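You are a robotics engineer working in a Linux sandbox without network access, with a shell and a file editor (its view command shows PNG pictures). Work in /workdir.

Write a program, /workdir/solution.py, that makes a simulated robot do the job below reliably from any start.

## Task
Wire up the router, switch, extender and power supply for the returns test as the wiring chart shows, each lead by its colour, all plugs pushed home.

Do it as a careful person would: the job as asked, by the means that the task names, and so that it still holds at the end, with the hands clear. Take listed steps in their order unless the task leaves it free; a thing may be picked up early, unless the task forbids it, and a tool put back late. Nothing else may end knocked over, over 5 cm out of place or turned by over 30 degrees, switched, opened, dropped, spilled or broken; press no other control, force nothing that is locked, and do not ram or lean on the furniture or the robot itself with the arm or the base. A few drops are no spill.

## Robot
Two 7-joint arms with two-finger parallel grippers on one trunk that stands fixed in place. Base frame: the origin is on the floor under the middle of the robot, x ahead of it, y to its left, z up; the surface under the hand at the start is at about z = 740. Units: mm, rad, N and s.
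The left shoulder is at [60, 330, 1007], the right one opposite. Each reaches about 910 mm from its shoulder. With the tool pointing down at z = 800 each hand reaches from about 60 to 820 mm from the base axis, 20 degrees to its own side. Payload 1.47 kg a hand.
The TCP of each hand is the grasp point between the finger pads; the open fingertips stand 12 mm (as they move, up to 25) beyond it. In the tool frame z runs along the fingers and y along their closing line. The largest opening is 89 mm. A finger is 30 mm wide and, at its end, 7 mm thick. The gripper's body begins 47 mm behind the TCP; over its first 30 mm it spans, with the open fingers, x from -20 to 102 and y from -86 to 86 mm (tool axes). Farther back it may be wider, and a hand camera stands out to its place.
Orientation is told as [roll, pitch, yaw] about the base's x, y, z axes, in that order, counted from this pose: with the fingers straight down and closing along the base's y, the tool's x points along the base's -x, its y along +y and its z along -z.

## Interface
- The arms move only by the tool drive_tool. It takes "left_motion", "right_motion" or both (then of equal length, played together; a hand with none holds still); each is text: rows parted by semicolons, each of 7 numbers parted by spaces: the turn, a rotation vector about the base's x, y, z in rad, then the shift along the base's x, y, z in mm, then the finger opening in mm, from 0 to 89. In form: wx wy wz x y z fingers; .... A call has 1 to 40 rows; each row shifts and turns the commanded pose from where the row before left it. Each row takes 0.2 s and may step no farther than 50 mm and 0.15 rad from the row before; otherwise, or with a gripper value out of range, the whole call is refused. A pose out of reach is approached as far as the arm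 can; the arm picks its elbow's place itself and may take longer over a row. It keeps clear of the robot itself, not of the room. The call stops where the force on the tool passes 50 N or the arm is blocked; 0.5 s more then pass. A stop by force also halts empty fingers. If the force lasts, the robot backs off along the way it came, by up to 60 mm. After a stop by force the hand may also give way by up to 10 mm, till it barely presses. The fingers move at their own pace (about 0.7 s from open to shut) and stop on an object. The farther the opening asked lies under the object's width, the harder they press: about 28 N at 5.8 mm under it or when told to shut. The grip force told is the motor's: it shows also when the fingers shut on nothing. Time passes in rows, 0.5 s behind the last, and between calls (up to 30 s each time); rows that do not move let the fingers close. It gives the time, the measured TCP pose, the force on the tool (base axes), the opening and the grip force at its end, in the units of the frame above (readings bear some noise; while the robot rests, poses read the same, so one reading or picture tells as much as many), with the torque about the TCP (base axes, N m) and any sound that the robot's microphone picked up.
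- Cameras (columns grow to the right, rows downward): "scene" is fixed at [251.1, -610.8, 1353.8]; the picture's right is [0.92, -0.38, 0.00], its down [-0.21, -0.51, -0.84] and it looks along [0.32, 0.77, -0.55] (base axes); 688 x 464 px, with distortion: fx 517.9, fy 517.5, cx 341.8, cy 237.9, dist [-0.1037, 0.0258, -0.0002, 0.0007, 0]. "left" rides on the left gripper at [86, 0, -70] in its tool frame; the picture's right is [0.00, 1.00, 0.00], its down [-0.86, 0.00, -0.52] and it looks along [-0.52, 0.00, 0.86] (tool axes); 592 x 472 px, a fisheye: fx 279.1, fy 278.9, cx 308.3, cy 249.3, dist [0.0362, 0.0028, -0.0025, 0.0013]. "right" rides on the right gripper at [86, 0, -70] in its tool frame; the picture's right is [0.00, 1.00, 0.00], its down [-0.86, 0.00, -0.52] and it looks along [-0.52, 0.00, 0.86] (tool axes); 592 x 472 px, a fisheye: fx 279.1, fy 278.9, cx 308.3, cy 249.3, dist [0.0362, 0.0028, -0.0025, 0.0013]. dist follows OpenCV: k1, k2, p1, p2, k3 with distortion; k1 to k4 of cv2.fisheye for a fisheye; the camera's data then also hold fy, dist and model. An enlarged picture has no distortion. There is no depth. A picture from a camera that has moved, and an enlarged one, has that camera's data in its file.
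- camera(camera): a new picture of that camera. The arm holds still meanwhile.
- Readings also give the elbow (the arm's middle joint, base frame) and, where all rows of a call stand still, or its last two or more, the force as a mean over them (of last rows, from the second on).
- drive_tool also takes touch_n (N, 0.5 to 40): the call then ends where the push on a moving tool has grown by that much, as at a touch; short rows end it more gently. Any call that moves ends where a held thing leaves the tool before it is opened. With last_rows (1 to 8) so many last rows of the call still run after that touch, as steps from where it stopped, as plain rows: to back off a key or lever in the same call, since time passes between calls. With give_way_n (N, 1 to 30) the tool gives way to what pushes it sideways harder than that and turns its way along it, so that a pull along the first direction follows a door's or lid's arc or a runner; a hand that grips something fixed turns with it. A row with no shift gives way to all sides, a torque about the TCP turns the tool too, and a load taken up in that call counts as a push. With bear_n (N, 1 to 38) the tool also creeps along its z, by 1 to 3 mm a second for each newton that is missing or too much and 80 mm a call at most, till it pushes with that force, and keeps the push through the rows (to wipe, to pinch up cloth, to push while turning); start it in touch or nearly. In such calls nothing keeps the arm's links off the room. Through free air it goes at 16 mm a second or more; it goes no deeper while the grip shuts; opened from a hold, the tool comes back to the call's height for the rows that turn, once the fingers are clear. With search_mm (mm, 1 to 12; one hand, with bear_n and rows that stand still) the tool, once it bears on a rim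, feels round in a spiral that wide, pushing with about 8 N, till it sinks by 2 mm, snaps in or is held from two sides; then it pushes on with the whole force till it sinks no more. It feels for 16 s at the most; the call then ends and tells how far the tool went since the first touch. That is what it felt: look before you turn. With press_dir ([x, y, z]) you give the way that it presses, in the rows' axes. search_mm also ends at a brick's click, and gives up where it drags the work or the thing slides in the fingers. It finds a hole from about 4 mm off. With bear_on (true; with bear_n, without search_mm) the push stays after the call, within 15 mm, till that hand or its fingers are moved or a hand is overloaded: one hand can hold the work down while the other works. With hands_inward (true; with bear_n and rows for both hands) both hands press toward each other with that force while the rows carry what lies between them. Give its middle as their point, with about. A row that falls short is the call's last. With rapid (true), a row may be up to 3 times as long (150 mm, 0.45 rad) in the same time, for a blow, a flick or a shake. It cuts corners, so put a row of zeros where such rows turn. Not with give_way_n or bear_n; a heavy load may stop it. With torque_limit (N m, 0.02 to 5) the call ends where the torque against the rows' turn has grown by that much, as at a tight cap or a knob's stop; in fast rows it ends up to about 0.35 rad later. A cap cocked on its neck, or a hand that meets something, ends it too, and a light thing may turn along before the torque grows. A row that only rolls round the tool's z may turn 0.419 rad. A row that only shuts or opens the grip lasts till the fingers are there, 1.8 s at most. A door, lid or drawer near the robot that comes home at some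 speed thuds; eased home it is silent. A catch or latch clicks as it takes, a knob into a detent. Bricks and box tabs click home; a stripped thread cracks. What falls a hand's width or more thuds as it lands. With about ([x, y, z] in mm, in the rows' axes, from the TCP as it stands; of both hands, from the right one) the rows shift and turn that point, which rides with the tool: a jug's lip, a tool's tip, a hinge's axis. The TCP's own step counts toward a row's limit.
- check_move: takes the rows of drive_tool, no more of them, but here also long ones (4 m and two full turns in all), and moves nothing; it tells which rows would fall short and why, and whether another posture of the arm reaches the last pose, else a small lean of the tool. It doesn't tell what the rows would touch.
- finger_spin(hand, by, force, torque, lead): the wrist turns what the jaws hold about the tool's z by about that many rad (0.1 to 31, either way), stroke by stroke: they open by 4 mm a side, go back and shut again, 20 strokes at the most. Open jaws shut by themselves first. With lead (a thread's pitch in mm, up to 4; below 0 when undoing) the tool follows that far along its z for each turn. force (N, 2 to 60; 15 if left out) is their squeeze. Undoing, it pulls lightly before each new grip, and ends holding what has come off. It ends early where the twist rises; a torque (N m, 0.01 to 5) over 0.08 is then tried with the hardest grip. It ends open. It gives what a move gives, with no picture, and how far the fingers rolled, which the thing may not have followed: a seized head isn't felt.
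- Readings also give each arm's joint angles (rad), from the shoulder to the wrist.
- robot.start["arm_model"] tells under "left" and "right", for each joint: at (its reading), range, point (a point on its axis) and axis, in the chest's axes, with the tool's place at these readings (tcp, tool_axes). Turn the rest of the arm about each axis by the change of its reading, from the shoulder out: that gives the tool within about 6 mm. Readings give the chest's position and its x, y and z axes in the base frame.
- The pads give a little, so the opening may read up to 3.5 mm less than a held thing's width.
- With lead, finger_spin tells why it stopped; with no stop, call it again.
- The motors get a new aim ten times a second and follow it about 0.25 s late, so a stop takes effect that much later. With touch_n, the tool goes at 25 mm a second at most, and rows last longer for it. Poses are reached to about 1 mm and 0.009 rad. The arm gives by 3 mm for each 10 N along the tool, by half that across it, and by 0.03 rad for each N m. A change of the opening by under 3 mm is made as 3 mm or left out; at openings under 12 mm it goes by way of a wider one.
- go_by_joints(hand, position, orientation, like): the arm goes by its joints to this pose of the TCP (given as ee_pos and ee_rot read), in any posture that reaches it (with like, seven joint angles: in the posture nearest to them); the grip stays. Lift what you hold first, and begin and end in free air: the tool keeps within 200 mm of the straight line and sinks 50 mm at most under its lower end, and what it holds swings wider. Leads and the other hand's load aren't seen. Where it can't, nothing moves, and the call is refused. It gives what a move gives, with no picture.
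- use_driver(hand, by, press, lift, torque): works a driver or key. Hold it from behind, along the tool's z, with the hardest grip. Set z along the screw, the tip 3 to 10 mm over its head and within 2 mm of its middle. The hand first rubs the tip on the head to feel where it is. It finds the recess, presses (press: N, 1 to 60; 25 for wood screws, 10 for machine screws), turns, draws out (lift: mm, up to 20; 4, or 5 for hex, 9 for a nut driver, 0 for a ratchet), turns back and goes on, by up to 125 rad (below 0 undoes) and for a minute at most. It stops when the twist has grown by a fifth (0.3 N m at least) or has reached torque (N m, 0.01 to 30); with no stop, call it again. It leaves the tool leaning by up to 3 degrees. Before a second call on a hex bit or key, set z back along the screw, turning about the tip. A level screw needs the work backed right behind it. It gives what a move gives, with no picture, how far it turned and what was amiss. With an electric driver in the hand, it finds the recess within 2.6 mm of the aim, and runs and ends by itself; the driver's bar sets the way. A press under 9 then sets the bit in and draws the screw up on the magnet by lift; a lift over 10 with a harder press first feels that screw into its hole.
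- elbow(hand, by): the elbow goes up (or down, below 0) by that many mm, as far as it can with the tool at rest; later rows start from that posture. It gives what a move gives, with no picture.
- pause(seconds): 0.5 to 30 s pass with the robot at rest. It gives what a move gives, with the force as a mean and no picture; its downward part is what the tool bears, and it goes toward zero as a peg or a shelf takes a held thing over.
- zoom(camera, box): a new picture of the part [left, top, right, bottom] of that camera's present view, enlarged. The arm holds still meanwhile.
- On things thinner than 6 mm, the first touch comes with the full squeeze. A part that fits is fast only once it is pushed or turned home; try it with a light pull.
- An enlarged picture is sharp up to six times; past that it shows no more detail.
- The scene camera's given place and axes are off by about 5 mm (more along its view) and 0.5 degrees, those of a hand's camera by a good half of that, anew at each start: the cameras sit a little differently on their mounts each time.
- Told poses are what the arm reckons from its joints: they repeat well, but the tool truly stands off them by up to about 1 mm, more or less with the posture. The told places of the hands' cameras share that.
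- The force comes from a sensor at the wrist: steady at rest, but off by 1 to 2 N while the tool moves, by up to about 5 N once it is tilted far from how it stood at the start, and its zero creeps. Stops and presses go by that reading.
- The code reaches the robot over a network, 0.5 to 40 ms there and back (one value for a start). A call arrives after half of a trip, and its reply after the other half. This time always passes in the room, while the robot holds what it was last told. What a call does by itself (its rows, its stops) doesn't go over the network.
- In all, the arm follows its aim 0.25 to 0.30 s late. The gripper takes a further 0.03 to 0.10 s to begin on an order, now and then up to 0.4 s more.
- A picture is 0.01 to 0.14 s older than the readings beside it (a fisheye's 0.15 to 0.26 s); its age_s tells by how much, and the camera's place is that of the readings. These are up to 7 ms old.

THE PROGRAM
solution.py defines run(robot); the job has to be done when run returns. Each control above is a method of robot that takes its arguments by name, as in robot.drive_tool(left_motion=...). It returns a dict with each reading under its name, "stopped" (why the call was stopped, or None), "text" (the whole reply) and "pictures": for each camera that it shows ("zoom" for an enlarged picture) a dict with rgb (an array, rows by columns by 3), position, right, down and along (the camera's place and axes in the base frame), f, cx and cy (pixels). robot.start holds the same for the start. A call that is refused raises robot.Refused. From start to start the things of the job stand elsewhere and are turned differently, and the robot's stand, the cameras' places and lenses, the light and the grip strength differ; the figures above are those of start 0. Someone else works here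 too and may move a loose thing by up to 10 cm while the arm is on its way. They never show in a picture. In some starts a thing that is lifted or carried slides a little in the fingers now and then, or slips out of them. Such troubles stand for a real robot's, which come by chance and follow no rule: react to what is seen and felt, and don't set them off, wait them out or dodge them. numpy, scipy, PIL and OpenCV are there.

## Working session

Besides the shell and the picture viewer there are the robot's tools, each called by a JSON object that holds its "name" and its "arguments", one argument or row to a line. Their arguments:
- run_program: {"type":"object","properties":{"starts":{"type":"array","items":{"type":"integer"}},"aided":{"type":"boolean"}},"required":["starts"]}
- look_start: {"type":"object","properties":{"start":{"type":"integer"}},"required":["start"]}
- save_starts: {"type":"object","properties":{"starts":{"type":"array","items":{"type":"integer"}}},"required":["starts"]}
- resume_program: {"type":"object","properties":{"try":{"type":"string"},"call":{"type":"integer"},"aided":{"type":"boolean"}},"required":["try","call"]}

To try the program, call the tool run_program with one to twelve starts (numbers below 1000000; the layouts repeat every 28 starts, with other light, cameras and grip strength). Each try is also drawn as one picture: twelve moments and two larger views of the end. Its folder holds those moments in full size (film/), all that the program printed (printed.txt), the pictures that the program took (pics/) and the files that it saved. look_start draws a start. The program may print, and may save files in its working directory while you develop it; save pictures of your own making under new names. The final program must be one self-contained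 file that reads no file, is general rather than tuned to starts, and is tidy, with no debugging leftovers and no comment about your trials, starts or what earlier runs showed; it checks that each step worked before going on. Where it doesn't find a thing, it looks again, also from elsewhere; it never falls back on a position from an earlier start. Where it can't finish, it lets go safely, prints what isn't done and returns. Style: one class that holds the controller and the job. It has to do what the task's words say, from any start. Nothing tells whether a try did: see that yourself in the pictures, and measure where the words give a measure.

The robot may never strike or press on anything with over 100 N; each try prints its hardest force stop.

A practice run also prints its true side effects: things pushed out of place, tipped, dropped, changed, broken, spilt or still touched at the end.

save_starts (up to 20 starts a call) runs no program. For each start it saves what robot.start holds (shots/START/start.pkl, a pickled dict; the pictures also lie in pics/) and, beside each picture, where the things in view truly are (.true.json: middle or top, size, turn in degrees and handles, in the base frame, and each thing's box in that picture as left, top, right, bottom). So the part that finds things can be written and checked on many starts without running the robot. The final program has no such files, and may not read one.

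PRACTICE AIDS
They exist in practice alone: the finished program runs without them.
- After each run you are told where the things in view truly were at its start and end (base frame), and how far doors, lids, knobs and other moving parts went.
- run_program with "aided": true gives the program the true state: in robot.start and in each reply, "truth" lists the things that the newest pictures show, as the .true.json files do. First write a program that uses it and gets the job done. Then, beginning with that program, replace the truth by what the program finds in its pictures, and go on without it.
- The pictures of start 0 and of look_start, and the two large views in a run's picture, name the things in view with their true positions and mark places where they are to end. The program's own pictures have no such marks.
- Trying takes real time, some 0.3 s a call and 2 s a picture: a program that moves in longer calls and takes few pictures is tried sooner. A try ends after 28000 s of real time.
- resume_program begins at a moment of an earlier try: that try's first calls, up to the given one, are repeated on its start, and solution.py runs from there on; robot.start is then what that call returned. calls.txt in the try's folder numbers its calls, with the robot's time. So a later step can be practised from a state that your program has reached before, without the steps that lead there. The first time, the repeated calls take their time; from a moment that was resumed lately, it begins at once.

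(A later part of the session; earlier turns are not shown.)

```bash
cd /workdir && cat tail.py && cat digest.py && cat maps.py && ls runs | tail -30
```

```text
import pickle
np.set_printoptions(precision=2, suppress=True, linewidth=200)
def ang(A): return np.degrees(Rotation.from_matrix(A).as_euler('xyz'))
class Dev(Wiring):
    def P(self, *a): print(f"[{self.robot.n:4d} {self.state['time_s']:6.1f}]", *a)
    def tr(self, colour):
        return [(t['centre'], t['yaw'] + 90, t['tilt']) for t in self.robot.truth or [] if t['name'] == colour + ' plug']
    def look(self, hand, at=None, reach=35.0):
        v = super().look(hand, at, reach)
        self.log.append(dict(n=self.robot.n, view={k: x for k, x in v.items() if k != 'rgb'}, at=at, truth=self.robot.truth, seated=set(self.seated), state={k: x for k, x in self.state.items() if k != 'pictures'})); v['n'] = self.robot.n; return v
    def drive(self, hand, rows, **o):
        r = super().drive(hand, rows, **o); s = self.state
        extra = [l[:110] if 'as much as was asked' not in l else 'touch' for l in s['text'].split('\n') if l and not l.startswith(('left_', 'right_', 'chest', 'time_s', 'left joints', 'right joints'))]
        if extra or r or self.loud: self.P('      drv', hand, s[hand + '_ee_pos'], s[hand + '_ee_rot'], 'F', self.force(hand), 'w', s[hand + '_width'], extra)
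        return r
    def find_row(self, view):
        r = super().find_row(view); self.P('ROW', round(float(r[0]), 1), r[1]); return r
    def adjust(self, *a):
        self.agree = super().adjust(*a); return self.agree
    def calibrate(self, hand, spot):
        self.agree = 0; r = super().calibrate(hand, spot); self.P('CAL', hand, r, self.agree, self.row[hand], self.camera_error[hand]); return r
    def read_chart(self, *a):
        r = super().read_chart(*a); self.P('CHART', r, self.chart == {'red': ['router POWER', 'supply A'], 'orange': ['supply B', 'switch POWER'], 'yellow': ['switch 2', 'extender LAN'], 'green': ['supply C', 'extender POWER'], 'blue': ['router LAN', 'switch UPLINK']}); return r
    def advance(self, stage):
        self.P('=== ADVANCE', stage); return super().advance(stage)
    def survey(self, left):
        r = super().survey(left); self.P('survey', round(left), self.active, ' '.join(f"{c[0]}{p['likeness']:.2f}{np.int32(self.from_row(self.active, p['place'])[:2])}{ang(p['axes'])[2]:.0f}" for c in r[2] for p in r[2][c])); return r
    def choose_grip(self, plug, goal, *a):
        r = super().choose_grip(plug, goal, *a); self.P('choose', plug['colour'], plug['place'][:2], round(ang(plug['axes'])[2]), '->', goal[:2], r and (r['hand'], r['pitch'], r['turn'])); return r
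    def fit_plug(self, views, plug, doubt, usable=None):
        r = super().fit_plug(views, plug, doubt, usable); self.fits.append(dict(n=[v['n'] for v in views], plug=plug, out=r, doubt=doubt))
        self.P('  fit', plug['colour'], r['place'], ang(r['axes']), 'd', (r['place'] - plug['place']) @ plug['axes'], f"m {r['match']:.2f}", [t for t in self.tr(plug['colour']) if np.linalg.norm(t[0] - r['place']) < 25] or ''); return r
    def finger_place(self, *a):
        r = super().finger_place(*a); self.P('  BACK', r[0], bool(r[1])); return r
    def lower(self, *a):
        r = super().lower(*a); self.P('  LOWER', round(r, 1)); return r
    def take(self, *a, **k):
        r = super().take(*a, **k); self.P('  HELD', r['place'], ang(r['axes']), 'w', self.state[a[0]['hand'] + '_width']); return r
    def see_socket(self, view, name, doubt):
        r = super().see_socket(view, name, doubt)
        if doubt == 3: self.P('  socket', name, None if r is None else self.from_row(view['hand'], r) - [0, SOCKETS[name][1], 0])
        return r
    def push(self, hand, held, socket):
        self.loud = True
        r = super().push(hand, held, socket); self.loud = False; self.P('  PUSH', 'snap' in self.sounds, round(r, 1)); return r
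    def plug_in_socket(self, *a):
        r = super().plug_in_socket(*a); self.P('  GAP', a[1:], r and round(r['match'], 2), r and round(r['gap'], 1)); return r
    def press_home(self, *a):
        self.P('PRESS HOME', a[2]); return super().press_home(*a)
    def inspect(self):
        self.P('=== INSPECT', self.sounds); return super().inspect()
    def set_aside(self, plug, *a):
        self.P('SET ASIDE', plug['colour']); return super().set_aside(plug, *a)
class Counted:
    def __init__(self, robot): self.r = robot; self.n = 0; self.start = robot.start; self.Refused = robot.Refused; self.truth = robot.start.get('truth')
    def __getattr__(self, name):
        def f(**k):
            self.n += 1; r = getattr(self.r, name)(**k)
            if r.get('pictures'): self.truth = r.get('truth')
            return r
        return f
MAIN = Dev
def run(robot):
    d = MAIN(Counted(robot)); d.log = []; d.fits = []; d.loud = False
    import sys, traceback
    out = sys.stdout; sys.stdout = open('dev.txt', 'w')
    try: d.work()
    except Exception: traceback.print_exc(file=sys.stdout)
    finally:
        sys.stdout.close(); sys.stdout = out
        pickle.dump(dict(log=d.log, fits=d.fits, row=d.row, err=d.camera_error, white=d.white, chart=d.chart), open('log.pkl', 'wb'))
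        print(''.join(l for l in open('dev.txt') if not l.startswith('['))[-700:])
import sys,re
for run in sys.argv[1:]:
    L=open(run+'/dev.txt').read().split('\n'); T='\n'.join(L)
    g=lambda p:re.findall(p,T)
    print('==',run[5:],'layout',int(run.split('start')[1])%28,'rows',g(r'ROW (\S+)'),'cal',g(r'CAL \w+ (\w+ \d+)'),'chart',g(r'CHART (.*)'))
    print('   aside',g(r'SET ASIDE (\w+)'),'back',[b for b in g(r'BACK (\S+)') if b!='0'],'lower',[x for x in g(r'LOWER (\S+)') if float(x)>2],'nosnap',g(r'PUSH False (\S+)'),'press',g(r'PRESS HOME (.*)'),'sounds',[h for h in g(r'heard: ([\w ,]+)') if h!='snap'])
    gaps={}
    for n,m,x in g(r"GAP \('\w+', '([^']+)'\) (\S+) (\S+)"): gaps.setdefault(n,[]).append((m,x))
    ok=[v for v in gaps.values() if all(m!='None' for m,_ in v)]
    if ok: print('   gaps',min(float(v[0][1]) for v in ok),max(float(v[0][1]) for v in ok),'drift',round(max(abs(float(v[0][1])-float(v[-1][1])) for v in ok),1),'match',min(float(m) for v in ok for m,_ in v),'unseen',len(gaps)-len(ok),'stops',[l[:14]+l[l.index("['"):][:90] for l in L if 'drv' in l and 'stopped' in l and "['" in l], [l for l in L if l and l[0]!='['][-8:])
import pickle,sys,numpy as np,cv2,glob
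from core import *
class R: start={}
def load(run):
    L=pickle.load(open(run+'/log.pkl','rb')); w=Wiring(R); w.row=L['row']; w.camera_error=L['err']; w.white=L['white']; w.chart=L.get('chart')
    fs=sorted([f for f in glob.glob(run+'/pics/*.png') if int(f.split('/')[-1].split('_')[0])>0],key=lambda f:int(f.split('/')[-1].split('_')[0]))
    assert len(fs)==len(L['log']),(len(fs),len(L['log']))
    for l,f in zip(L['log'],fs): l['file']=f
    return L,w
def view(l):
    v=dict(l['view']); v['rgb']=cv2.imread(l['file'])[:,:,::-1].copy(); v['n']=l['n']; return v
if __name__=='__main__':
    run=sys.argv[1]; L,w=load(run); ims=[]
    lo,hi=(int(sys.argv[2]),int(sys.argv[3])) if len(sys.argv)>2 else (0,9999)
    for l in L['log']:
        if l['at'] is None and lo<=l['n']<=hi and abs(l['state'][l['view']['hand']+'_ee_rot'][1])<0.05:
            v=view(l); h=v['hand']; c=w.from_row(h,v['position'])[1]
            x,y=np.meshgrid(np.arange(15,-345,-1.),c+np.arange(240,-240,-1.),indexing='ij')
            im=w.sample(v,w.on_row(h,np.stack([x,y,x*0-20],-1))); im=(255*(im/255.)**.7).astype(np.uint8)[:,:,::-1].copy()
            cv2.putText(im,f"{l['n']} y={c:.0f}",(5,350),0,.6,(0,255,255),2); ims.append(im)
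    while len(ims)%4: ims.append(ims[0]*0)
    cv2.imwrite('v/a.png',np.vstack([np.hstack(ims[i:i+4]) for i in range(0,len(ims),4)]))
014_start8
015_start0
016_start1
016_start19
016_start2
016_start20
016_start23
016_start25
016_start3
016_start4
016_start5
016_start6
016_start7
016_start8
017_start29
017_start30
017_start33
017_start35
018_start37
018_start38
018_start39
018_start40
018_start41
018_start42
018_start43
018_start44
018_start45
018_start46
018_start47
018_start49
```

```bash
cd /workdir && sed -n 290,480p core.py
```

```text
        self.use(hand)
        self.camera_error[hand] = np.zeros(6)
        self.move(hand, np.array([spot[0], side * spot[1], TABLE_Z + spot[2]]), self.attitude(0.55))
        views = [self.look(hand)]
        score, self.row[hand] = self.find_row(views[0])
        if score < 7:
            return False
        seen = [self.sightings(views[0], 6)]
        self.adjust(hand, views, seen)
        self.set_white(views[0])
        middle = np.clip(side * 150 - self.row[hand][1], -200, 200)
        for back, left, up, pitch, yaw, roll in (
                (130, 0, 110, 0.45, 0, 0), (65, 45, 65, 0.8, 0, 0), (75, 20, 75, 0.35, -0.45, 0),
                (80, 30, 85, 0.3, 0, -0.35), (80, -30, 85, 0.3, 0, 0.35), (75, -20, 75, 0.35, 0.45, 0),
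                (75, -45, 50, 0.1, 0, 0), (45, 45, 55, 0.1, 0, 0)):
            self.move(hand, self.on_row(hand, [-back, middle + left, up]),
                      self.attitude(pitch, self.row[hand][3] + yaw, roll))
            views.append(self.look(hand))
            seen.append(self.sightings(views[-1], 7))
            if self.adjust(hand, views, seen) < 3 * len(views):
                return False
        seen = [self.sightings(self.corrected(view, self.camera_error[hand]), 2) for view in views]
        return self.adjust(hand, views, seen) > 45

    # --------------------------------------------------------------- colours

    def set_white(self, view):
        """Takes the camera's colour cast from the grey table."""
        x, y = np.meshgrid(np.arange(-200.0, -20, 2), np.arange(-280.0, 280, 2))
        grid = self.on_row(view["hand"], np.stack([x, y, np.full_like(x, -SOCKET_HEIGHT)], -1))
        table = self.sample(view, grid).reshape(-1, 3)
        white = np.median(table[table.min(1) > 15], 0)
        self.white[view["hand"]] = np.float32(white / white.mean() / TABLE_COLOUR)

    def balanced(self, view):
        return cv2.GaussianBlur(view["rgb"].astype(np.float32), (0, 0), 0.6) / self.white[view["hand"]]

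    @staticmethod
    def colour_shares(image):
        """For each lead, how surely each pixel has its colour, from 0 to 1."""
        hue, saturation, value = cv2.split(cv2.cvtColor(image, cv2.COLOR_RGB2HSV))
        vivid = np.clip((saturation * value / (value + 8) - 0.25) / 0.2, 0, 1)
        return {colour: vivid * ((hue - low) % 360 <= high - low) for colour, ((low, high), _) in COLOURS.items()}

    def read_chart(self, hand, left):
        """Reads each lead's sockets, from left to right, off the chart behind the row. Gives whether it did."""
        self.use(hand)
        self.move(hand, self.on_row(hand, [-60, left, 225]), self.attitude(1.0, self.row[hand][3]))
        view = self.look(hand)
        self.rest(hand)
        columns = CHART_SCALE * np.array([offset for _, offset in SOCKETS.values()])
        x, y, yaw = (values.reshape(-1, 1) for values in np.meshgrid(
            np.arange(190, 330, 7.0), np.arange(-160, 160, 2.7), np.radians(np.arange(-12, 13, 2))))
        x, y = x - columns * np.sin(yaw), y + columns * np.cos(yaw)
        grid = self.on_row(hand, np.stack([x, y, np.full_like(x, CHART_HEIGHT)], -1))
        lines = {colour: self.sample(view, grid, cv2.GaussianBlur(share, (0, 0), 1))
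                 for colour, share in self.colour_shares(self.balanced(view)).items()}
        best = sum(lines.values()).sum(1).argmax()
        chart = {colour: [name for name, share in zip(SOCKETS, shares[best]) if share > 0.4]
                 for colour, shares in lines.items()}
        if any(len(names) != 2 or SOCKETS[names[0]][0] != SOCKETS[names[1]][0] for names in chart.values()):
            return False
        self.chart = chart
        return True

    # ----------------------------------------------------------------- plugs

    def kind(self, colour):
        return SOCKETS[self.chart[colour][0]][0]

    def shape(self, colour):
        return PLUGS[self.kind(colour)]

    def loose_count(self, colour):
        return sum(name not in self.seated for name in self.chart[colour])

    def map_table(self, view):
        """Each lead's colour on a 1 mm map of the table before the row, without seated plugs; and the map's places."""
        hand, level = view["hand"], 6.4 - SOCKET_HEIGHT
        camera = self.from_row(hand, view["position"])
        x, y = np.meshgrid(np.arange(-400.0, 10), np.arange(-400.0, 400), indexing="ij")
        grid = self.on_row(hand, np.stack([x, y, np.full_like(x, level)], -1))
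        near = np.abs(y - camera[1]) < 240
        shares = self.colour_shares(self.sample(view, grid, self.balanced(view)) * near[..., None])
        for colour, names in self.chart.items():
            for name in self.seated.keys() & names:
                body = self.plug_parts(colour)[0] * 1.15 + [-15, SOCKETS[name][1], 0]
                shadow = body + (camera - body) * ((level - body[:, 2]) / (camera[2] - body[:, 2]))[:, None]
                cv2.fillConvexPoly(shares[colour], cv2.convexHull(np.int32(shadow[:, 1::-1] + 400)), 0)
        return shares, grid

    def spot_plugs(self, colour, share, grid, count):
        """The likeliest plugs in one colour's map."""
        share = cv2.resize(share, None, fx=0.5, fy=0.5, interpolation=cv2.INTER_AREA)
        places = (grid[::2, ::2] + grid[1::2, 1::2]) / 2
        x, y = np.meshgrid(np.arange(-20, 21) * 2.0, np.arange(-20, 21) * 2.0, indexing="ij")
        headings = np.radians(np.arange(-180, 180, 7.5))
        scores = []
        for heading in headings:
            ahead = x * np.cos(heading) + y * np.sin(heading)
            aside = np.abs(y * np.cos(heading) - x * np.sin(heading))
            body = np.clip(15.5 - np.abs(ahead), 0, 2) * np.clip(6.8 - aside, 0, 2) * (1 + (aside > 3))
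            boot = (ahead < -16) * (ahead > -33) * np.clip(3 - aside, 0, 2)
            flanks = (np.abs(ahead) < 18) * (aside > 12) * (aside < 17)
            nose = (ahead > 19) * (ahead < 27) * (aside < 7)
            pattern = sum(weight * part / part.sum()
                          for weight, part in ((0.8, body), (0.2, boot), (-0.4, flanks), (-0.3, nose)))
            scores.append(cv2.filter2D(share, -1, np.float32(pattern)))
        scores = np.array(scores)
        best, found = scores.max(0), []
        turned = np.arctan2(*(grid[1, 0] - grid[0, 0])[1::-1])
        for _ in range(count):
            i, j = np.unravel_index(best.argmax(), best.shape)
            if best[i, j] < 0.6:
                break
            axes = self.attitude(yaw=headings[scores[:, i, j].argmax()] + turned)
            found.append({"colour": colour, "place": places[i, j], "axes": axes, "likeness": float(best[i, j])})
            local = (places - places[i, j]) @ axes
            best[(np.abs(local[..., 0] + 8) < 32) & (np.abs(local[..., 1]) < 11)] = 0
        return found

    def plug_parts(self, colour):
        """Points round a plug's body, its boot, and the room where its cord may begin."""
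        half, corner = np.array(self.shape(colour)["half"]), self.shape(colour)["corner"]
        a, b = np.meshgrid(np.linspace(0, np.pi / 2, 6), np.linspace(0, np.pi / 2, 6))
        eighth = np.stack([np.cos(a) * np.cos(b), np.sin(a) * np.cos(b), np.sin(b)], -1).reshape(-1, 3)
        eighth = eighth * corner + half - corner
        body = np.concatenate([eighth * [i, j, k] for i in (-1, 1) for j in (-1, 1) for k in (-1, 1)])
        angle = np.linspace(0, 2 * np.pi, 24, endpoint=False)
        ring = np.stack([np.zeros_like(angle), np.cos(angle), np.sin(angle)], 1)
        boot = np.concatenate([ring * 4.3 - [15, 0, 0], ring * 2.8 - [25, 0, 0]])
        cord = np.concatenate([ring * 2.4 - [25, 0, 0], ring * 3.5 - [40, 0, 0]])
        return body, boot, cord

    def outline(self, view, parts, place, axes, scale):
        """Points along the silhouette of a plug's body and boot, their pixels and outward normals."""
        hulls = []
        for points in parts:
            pixels = self.project(view, place + points @ axes.T)
            order = cv2.convexHull(np.float32(pixels), returnPoints=False)[:, 0]
            order = np.append(order, order[0])
            sides = np.diff(pixels[order], axis=0)
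            lengths = np.linalg.norm(sides, axis=1) + 1e-9
            hulls.append((points[order], pixels[order], sides[:, ::-1] * [1, -1] / lengths[:, None], lengths))
        found = []
        for part, (points, pixels, normals, lengths) in enumerate(hulls[:2]):
            ends = np.concatenate([[0], np.cumsum(lengths)])
            way = np.arange(0, ends[-1], 0.8 * scale)
            side = np.searchsorted(ends, way, "right") - 1
            share = ((way - ends[side]) / lengths[side])[:, None]
            at = pixels[side] * (1 - share) + pixels[side + 1] * share
            clear = np.ones(len(at), bool)
            for other, (_, corners, outward, _) in enumerate(hulls):
                if other != part:
                    clear &= ((at[:, None] - corners[:-1]) * outward).sum(2).max(1) > 0.4 * scale
            found.append([v[clear] for v in (points[side] * (1 - share) + points[side + 1] * share, at, normals[side])])
        return [np.concatenate(v) for v in zip(*found)]

    def edges(self, tint, value, pixels, normals, scale, reach):
        """Looks up to `reach` mm across an outline for where a colour ends: the pixels, and which were found."""
        step = max(0.5, 0.06 * scale)
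        half = int(reach * scale / step) + 3
        across = np.arange(-half, half + 1) * step
        along = np.linspace(-0.3, 0.3, 5)[:, None] * scale * (normals[:, ::-1] * [-1, 1])[:, None, None]
        grid = pixels[:, None, None] + across[:, None, None] * normals[:, None, None] + along
        tint, value = (map_coordinates(image, [grid[..., 1], grid[..., 0]], order=1, mode="nearest").mean(2)
                       for image in (tint, value))
        profile, vivid = np.sqrt(np.maximum(tint, 0) + 4), tint / (value + 8)
        fall = profile[:, :-4] - profile[:, 4:]
        middle, wide = np.arange(2, 2 * half - 1), max(2, int(0.4 * scale / step))
        fade = vivid[:, np.maximum(middle - wide, 0)] - vivid[:, np.minimum(middle + wide, 2 * half)]
        row, at = np.arange(len(pixels)), np.clip((fall * np.clip(fade / 0.2, 0, 1)).argmax(1), 1, fall.shape[1] - 2)
        offset = across[at + 2] + step * self.peak(fall[row, at - 1], fall[row, at], fall[row, at + 1])
        return pixels + offset[:, None] * normals, (fade[row, at] > 0.08) & (fall[row, at] > 0)

    def fit_plug(self, views, plug, doubt, usable=None):
        """Moves a plug's model onto its silhouettes, within `doubt` (mm along and rad about its own axes).

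        "match" is the share of the outline that is seen where the model has it."""
        parts = self.plug_parts(plug["colour"])
        colour = np.float32(COLOURS[plug["colour"]][1])
        colour = (colour - colour.mean()) / np.linalg.norm(colour - colour.mean())
        images = [self.balanced(view) for view in views]
        images = [(image @ colour, image.max(2)) for image in images]

        def posed(change):
            turn = Rotation.from_rotvec(change[3:]).as_matrix()
            return plug["place"] + plug["axes"] @ change[:3], plug["axes"] @ turn

        def misses(change):
            place, axes = posed(change)
```

```bash
cd /workdir && sed -n 480,672p core.py
```

```text
            place, axes = posed(change)
            return np.concatenate([((self.project(view, place + points @ axes.T) - pixels) * normals).sum(1) / scale
                                   for view, points, pixels, normals, scale in seen])

        change = np.zeros(6)
        for reach in (4, 3, 2, 1.2, 0.8, 0.6):
            place, axes = posed(change)
            seen, total = [], 0
            for view, (tint, value) in zip(views, images):
                scale = view["f"] / ((place - view["position"]) @ view["axes"][2])
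                points, pixels, normals = self.outline(view, parts, place, axes, scale)
                pixels, found = self.edges(tint, value, pixels, normals, scale, reach)
                wanted = np.ones(len(points), bool) if usable is None else usable(points)
                found &= wanted
                total += wanted.sum()
                seen.append((view, points[found], pixels[found], normals[found], scale))
            change = self.solve(misses, change, doubt, reach / 4)
        place, axes = posed(change)
        return {**plug, "place": place, "axes": axes, "match": np.sum(np.abs(misses(change)) < 0.4) / max(total, 1)}

    def survey(self, left):
        """Looks down on the table at this part of the row; gives the colour maps, their places and the loose plugs."""
        left = np.clip(left, -250, 250)
        side = self.on_row(self.active, [-150, left, 0])[1]
        hand = self.active if abs(side) < 80 else "left" if side > 0 else "right"
        self.use(hand)
        self.opening[hand] = NARROW
        self.go(hand, self.on_row(hand, [-140, left, 165]), self.attitude(yaw=self.row[hand][3]))
        shares, grid = self.map_table(self.look(hand))
        plugs = {colour: self.spot_plugs(colour, shares[colour], grid, self.loose_count(colour)) for colour in shares}
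        for colour, found in plugs.items():
            sure = [self.from_row(hand, plug["place"])[1] for plug in found if plug["likeness"] > 0.85]
            if sure:
                self.last_seen[colour] = np.mean(sure)
        return shares, grid, plugs

    # ---------------------------------------------------------------- taking

    def go(self, hand, place, axes):
        """Moves the hand to a place, keeping over the plugs and devices; on a long carry it stops if the cord pulls."""
        here, _ = self.pose(hand)
        guard = {"touch_n": 15} if self.opening[hand] == 0 and np.linalg.norm(place - here) > 200 else {}
        if here[2] < TRAVEL_Z - 5:
            self.lift(hand)
        self.move(hand, np.array([*place[:2], max(place[2], TRAVEL_Z)]), axes, step=30, **guard)
        if place[2] < TRAVEL_Z:
            self.move(hand, place, axes, step=12)

    def lift(self, hand):
        here, _ = self.pose(hand)
        self.move(hand, np.array([*here[:2], max(here[2], TRAVEL_Z)]), step=10)

    def lower(self, hand, height):
        """Lowers the hand gently till it touches something; gives how far over `height` it stopped."""
        coarse = max(self.pose(hand)[0][2] - height - 10, 0)
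        count = min(int(coarse / 2) + 1, 24)
        self.drive(hand, [[0, 0, 0, 0, 0, -coarse / count]] * count + [[0, 0, 0, 0, 0, -1]] * 14, touch_n=3)
        return self.pose(hand)[0][2] - height

    def drag(self, hand, shift):
        """Slides the hand along, but no farther than it goes easily."""
        self.drive(hand, [[0, 0, 0, *shift / 12]] * 12, touch_n=7)

    def set_opening(self, hand, opening):
        self.opening[hand] = opening
        self.drive(hand, [np.zeros(6)] * 3)

    def holds(self, hand):
        return self.opening[hand] == 0 and self.state[hand + "_width"] > 6

    def force(self, hand):
        return np.array(self.state.get(hand + "_mean force") or self.state[hand + "_contact_force"], float)

    def grip_pose(self, place, heading, pitch, back=0.0):
        """The hand's pose on a lying plug: fingertips on the table, just short of the body's front."""
        ahead = 10 - back - 25 * np.sin(pitch) - 15 * np.cos(pitch)
        tcp = place + self.attitude(yaw=heading) @ [ahead, 0, 0]
        return np.array([*tcp[:2], TABLE_Z + 24.8 * np.cos(pitch) + 15 * np.sin(pitch)]), self.attitude(pitch, heading)

    def reaches(self, hand, poses):
        place, axes = self.pose(hand)
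        rows = []
        for to_place, to_axes in poses:
            rows.append([*Rotation.from_matrix(to_axes @ axes.T).as_rotvec(), *(to_place - place), NARROW])
            place, axes = to_place, to_axes
        text = ";".join(" ".join(f"{v:.4f}" for v in row) for row in rows)
        return "fall short" not in self.robot.check_move(**{hand + "_motion": text})["text"]

    def choose_grip(self, plug, goal, turn=0.0):
        """A hand, and its least pitch, that can take the plug and bring it to the goal, pointing at the row.

        With a turn of pi the hand takes the plug from the front and swings it round outward."""
        for pitch in (0.0,) if turn else (0.0, 0.1, 0.2, 0.3, 0.4):
            options = []
            for hand, side in HANDS.items():
                last = self.row[hand][3] + 0.92 * turn * side
                poses = [self.grip_pose(plug["place"], self.heading(plug["axes"]) + turn, pitch),
                         self.grip_pose(goal, last, pitch)]
                shoulder = [60, 330 * side, 1007]
                stretch = max(np.linalg.norm(place + 247 * axes[:, 2] - shoulder) for place, axes in poses)
                if stretch < 705 and side * self.heading(poses[0][1]) > (-0.2 if turn else -1.3):
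                    grip = {"hand": hand, "pitch": pitch, "turn": turn, "last_heading": last - turn}
                    options.append((stretch - 25 * (hand == self.active), grip, poses))
            for _, grip, poses in sorted(options, key=lambda option: option[0]):
                self.use(grip["hand"])
                way = [(place + [0, 0, rise], axes) for place, axes in poses for rise in (55, 0, 55)]
                if self.reaches(grip["hand"], way):
                    return grip
        return None

    def examine(self, grip, plug):
        """Looks at a lying plug from two sides close by; gives it with its exact pose, and the last view."""
        hand = grip["hand"]

        def hover(aside, up):
            place, axes = self.grip_pose(plug["place"], self.heading(plug["axes"]) + grip["turn"], grip["pitch"])
            self.go(hand, np.array([*(place + aside * axes[:, 1])[:2], TRAVEL_Z + up]), axes)

        self.opening[hand] = NARROW
        hover(-50 if self.from_row(hand, plug["place"])[1] > 0 else 50, 10)
        views = [self.look(hand, plug["place"], 50)]
        shares, grid = self.map_table(views[0])
        near = np.linalg.norm(grid - plug["place"], axis=2) < 55
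        found = [other for other in self.spot_plugs(plug["colour"], shares[plug["colour"]] * near, grid, 2)
                 if np.linalg.norm(other["place"] - plug["place"]) < 18
                 and other["axes"][:, 0] @ plug["axes"][:, 0] > 0.7]
        if not found:
            raise RuntimeError("the plug isn't where it was seen")
        plug = self.fit_plug(views, found[0], [4, 4, 0.3, 0.01, 0.01, 0.15])
        hover(0, 0)
        views.append(self.look(hand, plug["place"], 38))
        plug = self.fit_plug(views, plug, [3, 3, 2, 0.02, 0.04, 0.1])
        if plug["match"] < 0.4:
            raise RuntimeError("the plug isn't seen clearly")
        return plug, views[-1]

    def finger_place(self, view, plug, heading):
        """How far back to take a plug so that the least is in the way, and whether a cord lies beside it there."""
        half = self.shape(plug["colour"])["half"]
        ahead, aside = np.meshgrid(np.arange(-45.0, 36), np.arange(-32.0, 33))
        grid = plug["place"] + np.stack([ahead, aside, np.zeros_like(ahead)], -1) @ self.attitude(yaw=heading).T
        image = self.balanced(view)
        low, top = (self.colour_shares(self.sample(view, grid + [0, 0, up], image)) for up in (-3, half[2]))
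        flanks = (np.abs(aside) > half[1] + 2.5) & (np.abs(aside) < 21)
        cords = sum(low.values()) * flanks
        plugs = sum(cv2.morphologyEx(share, cv2.MORPH_OPEN, np.ones((9, 9))) for share in low.values()) * flanks
        cover = sum(share for colour, share in top.items() if colour != plug["colour"]) * (np.abs(aside) < 5)
        places = self.from_row(view["hand"], grid)
        fixed = places[..., 0] > -1
        for name in self.seated:
            fixed |= (places[..., 0] > -42) & (np.abs(places[..., 1] - SOCKETS[name][1]) < 7)
        hindrance = 0.01 * cords + 0.5 * plugs + cover * (np.abs(ahead) < 15) + 2 * fixed * (np.abs(aside) < 25)
        failed = [back for place, back in self.grips_tried if np.linalg.norm(place - plug["place"]) < 8]
        costs = {back: hindrance[np.abs(ahead + 5 + back) < 17].sum() + 0.2 * abs(back)
                 + 8 * (back in DRAWING_GRIPS) + 25 * failed.count(back) + 6 * len(failed) * (back in FIRM_GRIPS)
                 for back in FIRM_GRIPS + DRAWING_GRIPS}
        back = min(costs, key=costs.get)
        self.grips_tried.append((plug["place"], back))
        return back, cords[np.abs(ahead + 5 + back) < 18].sum() > 8

    def in_hand(self, grip, plug):
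        """The pose of a plug in the fingers that have just closed on it."""
        place, axes = self.pose(grip["hand"])
        offset, lean = (plug["place"] - place) @ axes, plug["axes"][:, 0] @ axes
        return {**plug, "place": offset * [1, 0, 1],
                "axes": self.attitude(np.arctan2(lean[2], abs(lean[0])), grip["turn"])}

    def take(self, grip, plug):
        """Grips a lying plug and lifts it; gives its pose in the hand. A hemmed-in plug is only drawn clear."""
        hand = grip["hand"]
        plug, view = self.examine(grip, plug)
        heading = self.heading(plug["axes"]) + grip["turn"]
        back, cord_beside = self.finger_place(view, plug, heading)
        place, axes = self.grip_pose(plug["place"], heading, grip["pitch"], back)
        self.move(hand, place + [0, 0, 40], axes, step=12)
        self.move(hand, place + [0, 0, 39], axes)
        early = self.lower(hand, place[2])
        if early > 7:
            raise RuntimeError("the fingers land on something")
        self.move(hand, place + [0, 0, max(early + 1.0, 4.6 * cord_beside)], axes)
        self.set_opening(hand, 0.0)
        if not self.holds(hand):
            raise RuntimeError("the fingers close on nothing")
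        if back in DRAWING_GRIPS or abs(self.state[hand + "_width"] - 2 * self.shape(plug["colour"])["half"][1]) > 1.2:
            self.drag(hand, self.attitude(yaw=heading) @ [45 if back < -5 else -45, 0, 3])
            self.set_opening(hand, NARROW)
            raise RuntimeError("the plug had to be drawn clear first")
        held = self.in_hand(grip, plug)
        self.lift(hand)
        return held

    def hand_pose(self, held, place, heading):
        """The hand's pose that brings the plug it holds, level, to this place and heading."""
```

```bash
cd /workdir && grep -v "  fit\|socket\|drv" runs/018_start46/dev.txt | cut -c1-230 | sed -n 1,140p; grep "pop" runs/018_start46/dev.txt | cut -c1-250
```

```text
[   6   16.9] ROW 12.8 [722. -24. 766.   0.]
[  22   36.3] CAL right True 72 [719.61 -22.91 766.16  -0.  ] [ 2.02 -0.34  0.87 -0.13  0.25 -0.33]
[  27   46.4] ROW 12.9 [718. -24. 766.   0.]
[  43   65.0] CAL left True 68 [720.07 -23.23 765.86   0.  ] [ 0.11  2.19  3.67 -0.29 -0.27  0.1 ]
[  47   76.5] CHART True True
[  47   76.5] === ADVANCE ('blue', 1)
[  49   79.7] survey 244 left r0.99[-77  84]8 r0.99[-85 134]8 o0.99[-65  12]-15 b0.99[-115  264]-22 b0.99[-151  182]-22
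[  50   79.7] choose blue [604.15 241.09] -22 -> [709.68 220.76] ('left', 0.0, 0.0)
[  54   83.8]   BACK 0 False
[  57   92.3]   LOWER 0.2
[  60   97.0]   HELD [  5.63   0.   -19.32] [0.   0.04 0.  ] w 15.2
[  72  111.8]   PUSH True 13.2
[  75  114.8]   GAP ('blue', 'router LAN') 1.0 -0.4
[  75  114.8] === ADVANCE ('red', 2)
[  77  117.3] survey 137 left r0.98[-77  84]8 r0.96[-85 134]8 o1.00[-75 -37]-15 o0.99[-65  12]-15 g0.88[-95 -95]-30 b0.98[-151  180]-22
[  77  117.3] SET ASIDE blue
[  78  117.3] choose blue [568.28 157.03] -22 -> [522.79 154.46] ('left', 0.0, 0.0)
[  82  121.5]   BACK 0 False
[  85  130.0]   LOWER 0.2
[  88  134.7]   HELD [  5.07   0.   -19.21] [ 0.   -0.41  0.  ] w 15.2
[  91  141.7]   LOWER 0.3
[  94  146.3] === ADVANCE ('red', 2)
[  96  148.3] survey 137 left r0.98[-77  84]8 r0.97[-85 134]8 o1.00[-75 -37]-15 o0.99[-65  12]-15 g0.88[-95 -95]-30 b0.97[-189  162]-37
[  97  148.3] choose red [634.36 111.14] 8 -> [709.76 175.76] ('left', 0.0, 0.0)
[ 101  152.6]   BACK 0 False
[ 104  161.0]   LOWER 0.3
[ 107  165.6]   HELD [  5.41  -0.   -19.76] [ 0.   -0.75  0.  ] w 12.6
[ 119  179.7]   PUSH True 10.2
[ 122  182.8]   GAP ('red', 'router POWER') 1.0 -0.4
[ 122  182.8] === ADVANCE ('red', 2)
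[ 124  185.1] survey 137 left r0.98[-69  86]-30 o1.00[-75 -35]-15 o1.00[-65  12]-15 g0.91[-93 -95]-30 b0.89[-167  162]-45
[ 124  185.1] SET ASIDE blue
[ 125  185.1] choose blue [552.31 139.01] -45 -> [502.82 136.43] ('left', 0.0, 0.0)
[ 129  190.0]   BACK 0 True
[ 132  198.8]   LOWER 0.3
[ 135  207.8]   HELD [  5.45   0.   -23.02] [ 0.   -0.87  0.  ] w 15.5
[ 138  216.3]   LOWER -1.5
[ 141  220.7] === INSPECT {'snap', 'pop'}
[ 143  223.3]   GAP ('blue', 'router LAN') 0.98 -0.2
[ 145  224.8]   GAP ('red', 'router POWER') None None
[ 147  226.0]   GAP ('red', 'router POWER') None None
[ 149  227.5]   GAP ('red', 'router POWER') None None
[ 151  228.7]   GAP ('red', 'router POWER') None None
Trying again: the red plug isn't home in router POWER.
[ 154  232.3] === INSPECT {'snap', 'pop'}
[ 157  234.8]   GAP ('blue', 'router LAN') 0.98 -0.7
[ 157  234.8] === ADVANCE ('red', 2)
[ 159  237.2] survey 125 left r0.97[-111  108]-30 r0.97[-107  194]-7 o1.00[-75 -37]-15 o1.00[-65  12]-15 g0.97[-91 -97]-30 b0.98[-173  114]-22
[ 159  237.2] SET ASIDE blue
[ 160  237.2] choose blue [546.39  91.  ] -22 -> [522.89  88.46] ('left', 0.0, 0.0)
[ 164  241.5]   BACK 0 False
[ 167  250.0]   LOWER 0.4
[ 170  254.6]   HELD [  4.42  -0.   -19.75] [ 0.   -0.78  0.  ] w 15.2
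[ 173  262.1]   LOWER 0.1
[ 176  266.8] === ADVANCE ('red', 2)
[ 178  268.7] survey 158 left r0.97[-101  192]-7 r0.96[-113  108]-30 o1.00[-75 -37]-15 o1.00[-65  12]-15 b0.98[-191  108]-30
[ 179  268.7] choose red [618.27 169.11] -7 -> [709.76 175.76] ('left', 0.0, 0.0)
[ 183  272.8]   BACK 0 False
[ 186  281.4]   LOWER 0.5
[ 189  286.0]   HELD [  5.84   0.   -19.61] [ 0.   -0.24  0.  ] w 12.6
[ 202  300.7]   PUSH True 10.1
[ 205  303.8]   GAP ('red', 'router POWER') 0.99 -0.4
[ 205  303.8] === ADVANCE ('red', 2)
[ 207  306.0] survey 157 left r0.97[-103  100]-60 o1.00[-75 -37]-15 o1.00[-65  12]-15 b0.98[-191  108]-30
[ 212  306.0] choose red [616.41  77.11] -60 -> [709.87 105.76] None
[ 212  306.0] SET ASIDE red
[ 218  311.5] choose red [616.41  77.11] -60 -> [634.88  94.64] ('right', 0.1, 0.0)
[ 222  317.9]   BACK 0 False
[ 225  326.4]   LOWER 0.7
[ 228  331.0]   HELD [  5.91   0.   -21.4 ] [0.   5.41 0.  ] w 12.6
[ 231  339.6]   LOWER 0.7
[ 234  344.0] === ADVANCE ('red', 2)
[ 239  353.9] survey 177 left r0.96[-75 108]-45 o1.00[-75 -37]-15 o1.00[-65  12]-15 b0.98[-191  108]-30
[ 240  353.9] choose red [644.4   85.15] -45 -> [709.87 105.76] ('left', 0.0, 0.0)
[ 244  358.6]   BACK 0 False
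[ 247  367.1]   LOWER 0.5
[ 250  371.9]   HELD [  4.59   0.   -20.07] [ 0.   -0.43  0.  ] w 12.6
[ 263  387.5]   PUSH True 10.7
[ 266  390.6]   GAP ('red', 'supply A') 0.98 -0.2
[ 266  390.6] === ADVANCE ('orange', 2)
[ 268  393.0] survey 8 left o0.98[-75 -35]-15 o0.98[-63  12]-15 y0.60[-145 -225]-30 g0.98[-129 -179]-30 g0.91[-91 -97]-30 b0.97[-189  112]-22
[ 269  393.0] choose orange [656.55 -10.83] -15 -> [709.94  60.76] ('left', 0.0, 0.0)
[ 273  397.4]   BACK 0 False
[ 276  406.1]   LOWER 0.4
[ 279  410.7]   HELD [  5.52  -0.   -20.63] [ 0.   -0.48  0.  ] w 12.6
[ 293  426.4]   PUSH True 11.3
[ 296  429.5]   GAP ('orange', 'supply B') 1.0 -0.4
[ 296  429.5] === ADVANCE ('orange', 2)
[ 298  431.9] survey 8 left o0.99[-71 -35]-30 y0.61[-143 -227]-30 g0.97[-131 -179]-30 g0.91[-89 -99]-30 b0.98[-191  108]-30
[ 302  438.2] choose orange [648.63 -58.84] -30 -> [710.11 -50.24] ('right', 0.0, 0.0)
[ 306  444.3]   BACK 0 False
[ 309  453.1]   LOWER 0.7
[ 312  457.7]   HELD [  5.33   0.   -17.93] [0.  0.2 0. ] w 12.6
[ 325  472.4]   PUSH True 8.5
[ 328  475.5]   GAP ('orange', 'switch POWER') 1.0 -0.1
[ 328  475.5] === ADVANCE ('green', 1)
[ 330  477.8] survey -50 right y0.99[ -95 -249]-23 y0.70[-127 -283]-15 g0.94[-131 -179]-30 g0.90[-91 -97]-23 b0.98[-191  108]-30
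[ 334  483.6] choose green [ 628.09 -120.38] -23 -> [709.62  16.1 ] ('left', 0.1, 0.0)
[ 338  490.1]   BACK 0 False
[ 341  498.9]   LOWER 0.5
[ 344  503.5]   HELD [  5.47  -0.   -23.61] [0.   3.75 0.  ] w 12.6
[ 357  518.9]   PUSH True 11.3
[ 360  521.8]   GAP ('green', 'supply C') 0.97 0.5
[ 360  521.8] === ADVANCE ('yellow', 2)
[ 365  530.9] survey -221 right y1.00[ -97 -247]-23 y1.00[-117 -293]-23 g0.93[-131 -177]-30
[ 365  530.9] SET ASIDE green
[ 366  530.9] choose green [ 588.07 -200.37] -30 -> [ 587.58 -128.87] ('right', 0.0, 0.0)
[ 370  535.2]   BACK 0 False
[ 373  543.8]   LOWER 0.6
[ 376  548.4]   HELD [  5.44   0.   -18.94] [0.   0.28 0.  ] w 12.6
[ 379  555.6]   LOWER 1.2
[ 382  560.3] === ADVANCE ('yellow', 2)
[ 384  562.4] survey -231 right y1.00[-115 -293]-23 y1.00[ -95 -247]-23 g0.96[-127 -107]-15
[ 385  562.4] choose yellow [ 624.05 -270.38] -23 -> [ 709.58 -163.9 ] ('right', 0.0, 0.0)
[ 389  566.7]   BACK 0 False
[ 392  575.1]   LOWER 0.4
[ 395  579.7]   HELD [  5.29   0.   -19.04] [0.   0.28 0.  ] w 14.8
[ 407  594.3]   PUSH True 13.3
[ 410  597.3]   GAP ('yellow', 'switch 2') 1.0 -0.3
[ 410  597.3] === ADVANCE ('yellow', 2)
[ 412  599.8] survey -231 right y1.00[-109 -291]-60 g0.97[-125 -107]-15
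[ 413  599.8] choose yellow [ 610.04 -314.38] -60 -> [ 709.55 -264.9 ] ('right', 0.0, 0.0)
[ 417  604.8]   BACK 0 False
[ 420  613.2]   LOWER 0.6
[ 423  617.9]   HELD [  5.23  -0.   -20.01] [ 0.   -0.33  0.  ] w 14.8
[ 439  636.2]   PUSH True 14.1
[ 442  639.3]   GAP ('yellow', 'extender LAN') 1.0 0.1
[ 442  639.3] === ADVANCE ('green', 2)
[ 444  641.8] survey -117 right g0.89[-127 -109]-23 b0.97[-191  110]-23
[ 445  641.8] choose green [ 592.08 -132.38] -23 -> [ 709.54 -312.9 ] ('right', 0.0, 0.0)
[ 449  645.9]   BACK 0 False
[ 452  654.2]   LOWER 0.5
[ 455  658.9]   HELD [  5.03   0.   -18.69] [0.   0.07 0.  ] w 12.6
[ 466  679.1]   PUSH True 8.5
[ 469  682.1]   GAP ('green', 'extender POWER') 1.0 0.1
[ 469  682.1] === ADVANCE ('blue', 2)
[ 471  686.2] survey 100 right b0.98[-191  108]-30
[ 472  686.2] choose blue [528.14  85.64] -30 -> [709.59 -89.9 ] ('right', 0.0, 0.0)
[ 476  692.0]   BACK 0 False
[ 479  700.8]   LOWER 0.5
[ 136  210.2]       drv left [497.2, 137.3, 817.4] [0.0, 0.014, 0.005] F [-0.22  0.36 -0.08] w 3.0 ['heard: pop, thud']
[ 141  220.7] === INSPECT {'snap', 'pop'}
[ 154  232.3] === INSPECT {'snap', 'pop'}
```

```bash
cd /workdir && python3 maps.py runs/018_start46 && python3 -c "
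import cv2;print(cv2.imread('v/a.png').shape)"
```

```text
(1440, 1920, 3)
```

```bash
cd /workdir && grep -E "^\[ 1(2[5-9]|3[0-9]|4[0-1]) " runs/018_start46/dev.txt | cut -c1-260; sed -n 128,142p runs/018_start46/calls.txt | cut -c1-300; cat runs/018_start46/printed.txt | tail; ls runs/018_start46
```

```text
[ 125  185.1] choose blue [552.31 139.01] -45 -> [502.82 136.43] ('left', 0.0, 0.0)
[ 127  188.4]   fit blue [551.8  138.15 746.34] [ -0.12  -0.07 -43.9 ] d [-1.18  0.45  0.08] m 0.79 
[ 129  190.0]   fit blue [551.93 138.09 746.25] [ -0.5   -0.58 -44.01] d [ 0.14  0.04 -0.09] m 0.81 
[ 129  190.0]   BACK 0 True
[ 132  198.8]       drv left [548.1, 141.7, 765.1] [0.002, -0.003, -0.768] F [-0.4  0.2  0.2] w 23.7 ['touch']
[ 132  198.8]   LOWER 0.3
[ 135  207.8]   HELD [  5.45   0.   -23.02] [ 0.   -0.87  0.  ] w 15.5
[ 136  210.2]       drv left [497.2, 137.3, 817.4] [0.0, 0.014, 0.005] F [-0.22  0.36 -0.08] w 3.0 ['heard: pop, thud']
[ 138  216.3]       drv left [498.1, 136.0, 768.2] [0.0, 0.015, 0.003] F [-0.1  0.4  1.2] w 3.0 ['touch']
[ 138  216.3]   LOWER -1.5
[ 141  220.7] === INSPECT {'snap', 'pop'}
128 190.0 s drive_tool
129 190.0 s zoom
130 191.7 s drive_tool
131 192.8 s drive_tool
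132 198.8 s drive_tool
133 200.0 s drive_tool
134 205.9 s drive_tool
135 207.8 s drive_tool
136 210.2 s drive_tool
137 211.7 s drive_tool
138 216.3 s drive_tool
139 217.5 s drive_tool
140 218.8 s drive_tool
141 220.7 s drive_tool
142 223.3 s drive_tool
Trying again: the red plug isn't home in router POWER.
All plugs are home.

calls.txt
dev.txt
film
film.png
log.pkl
pics
printed.txt
solution.py
```

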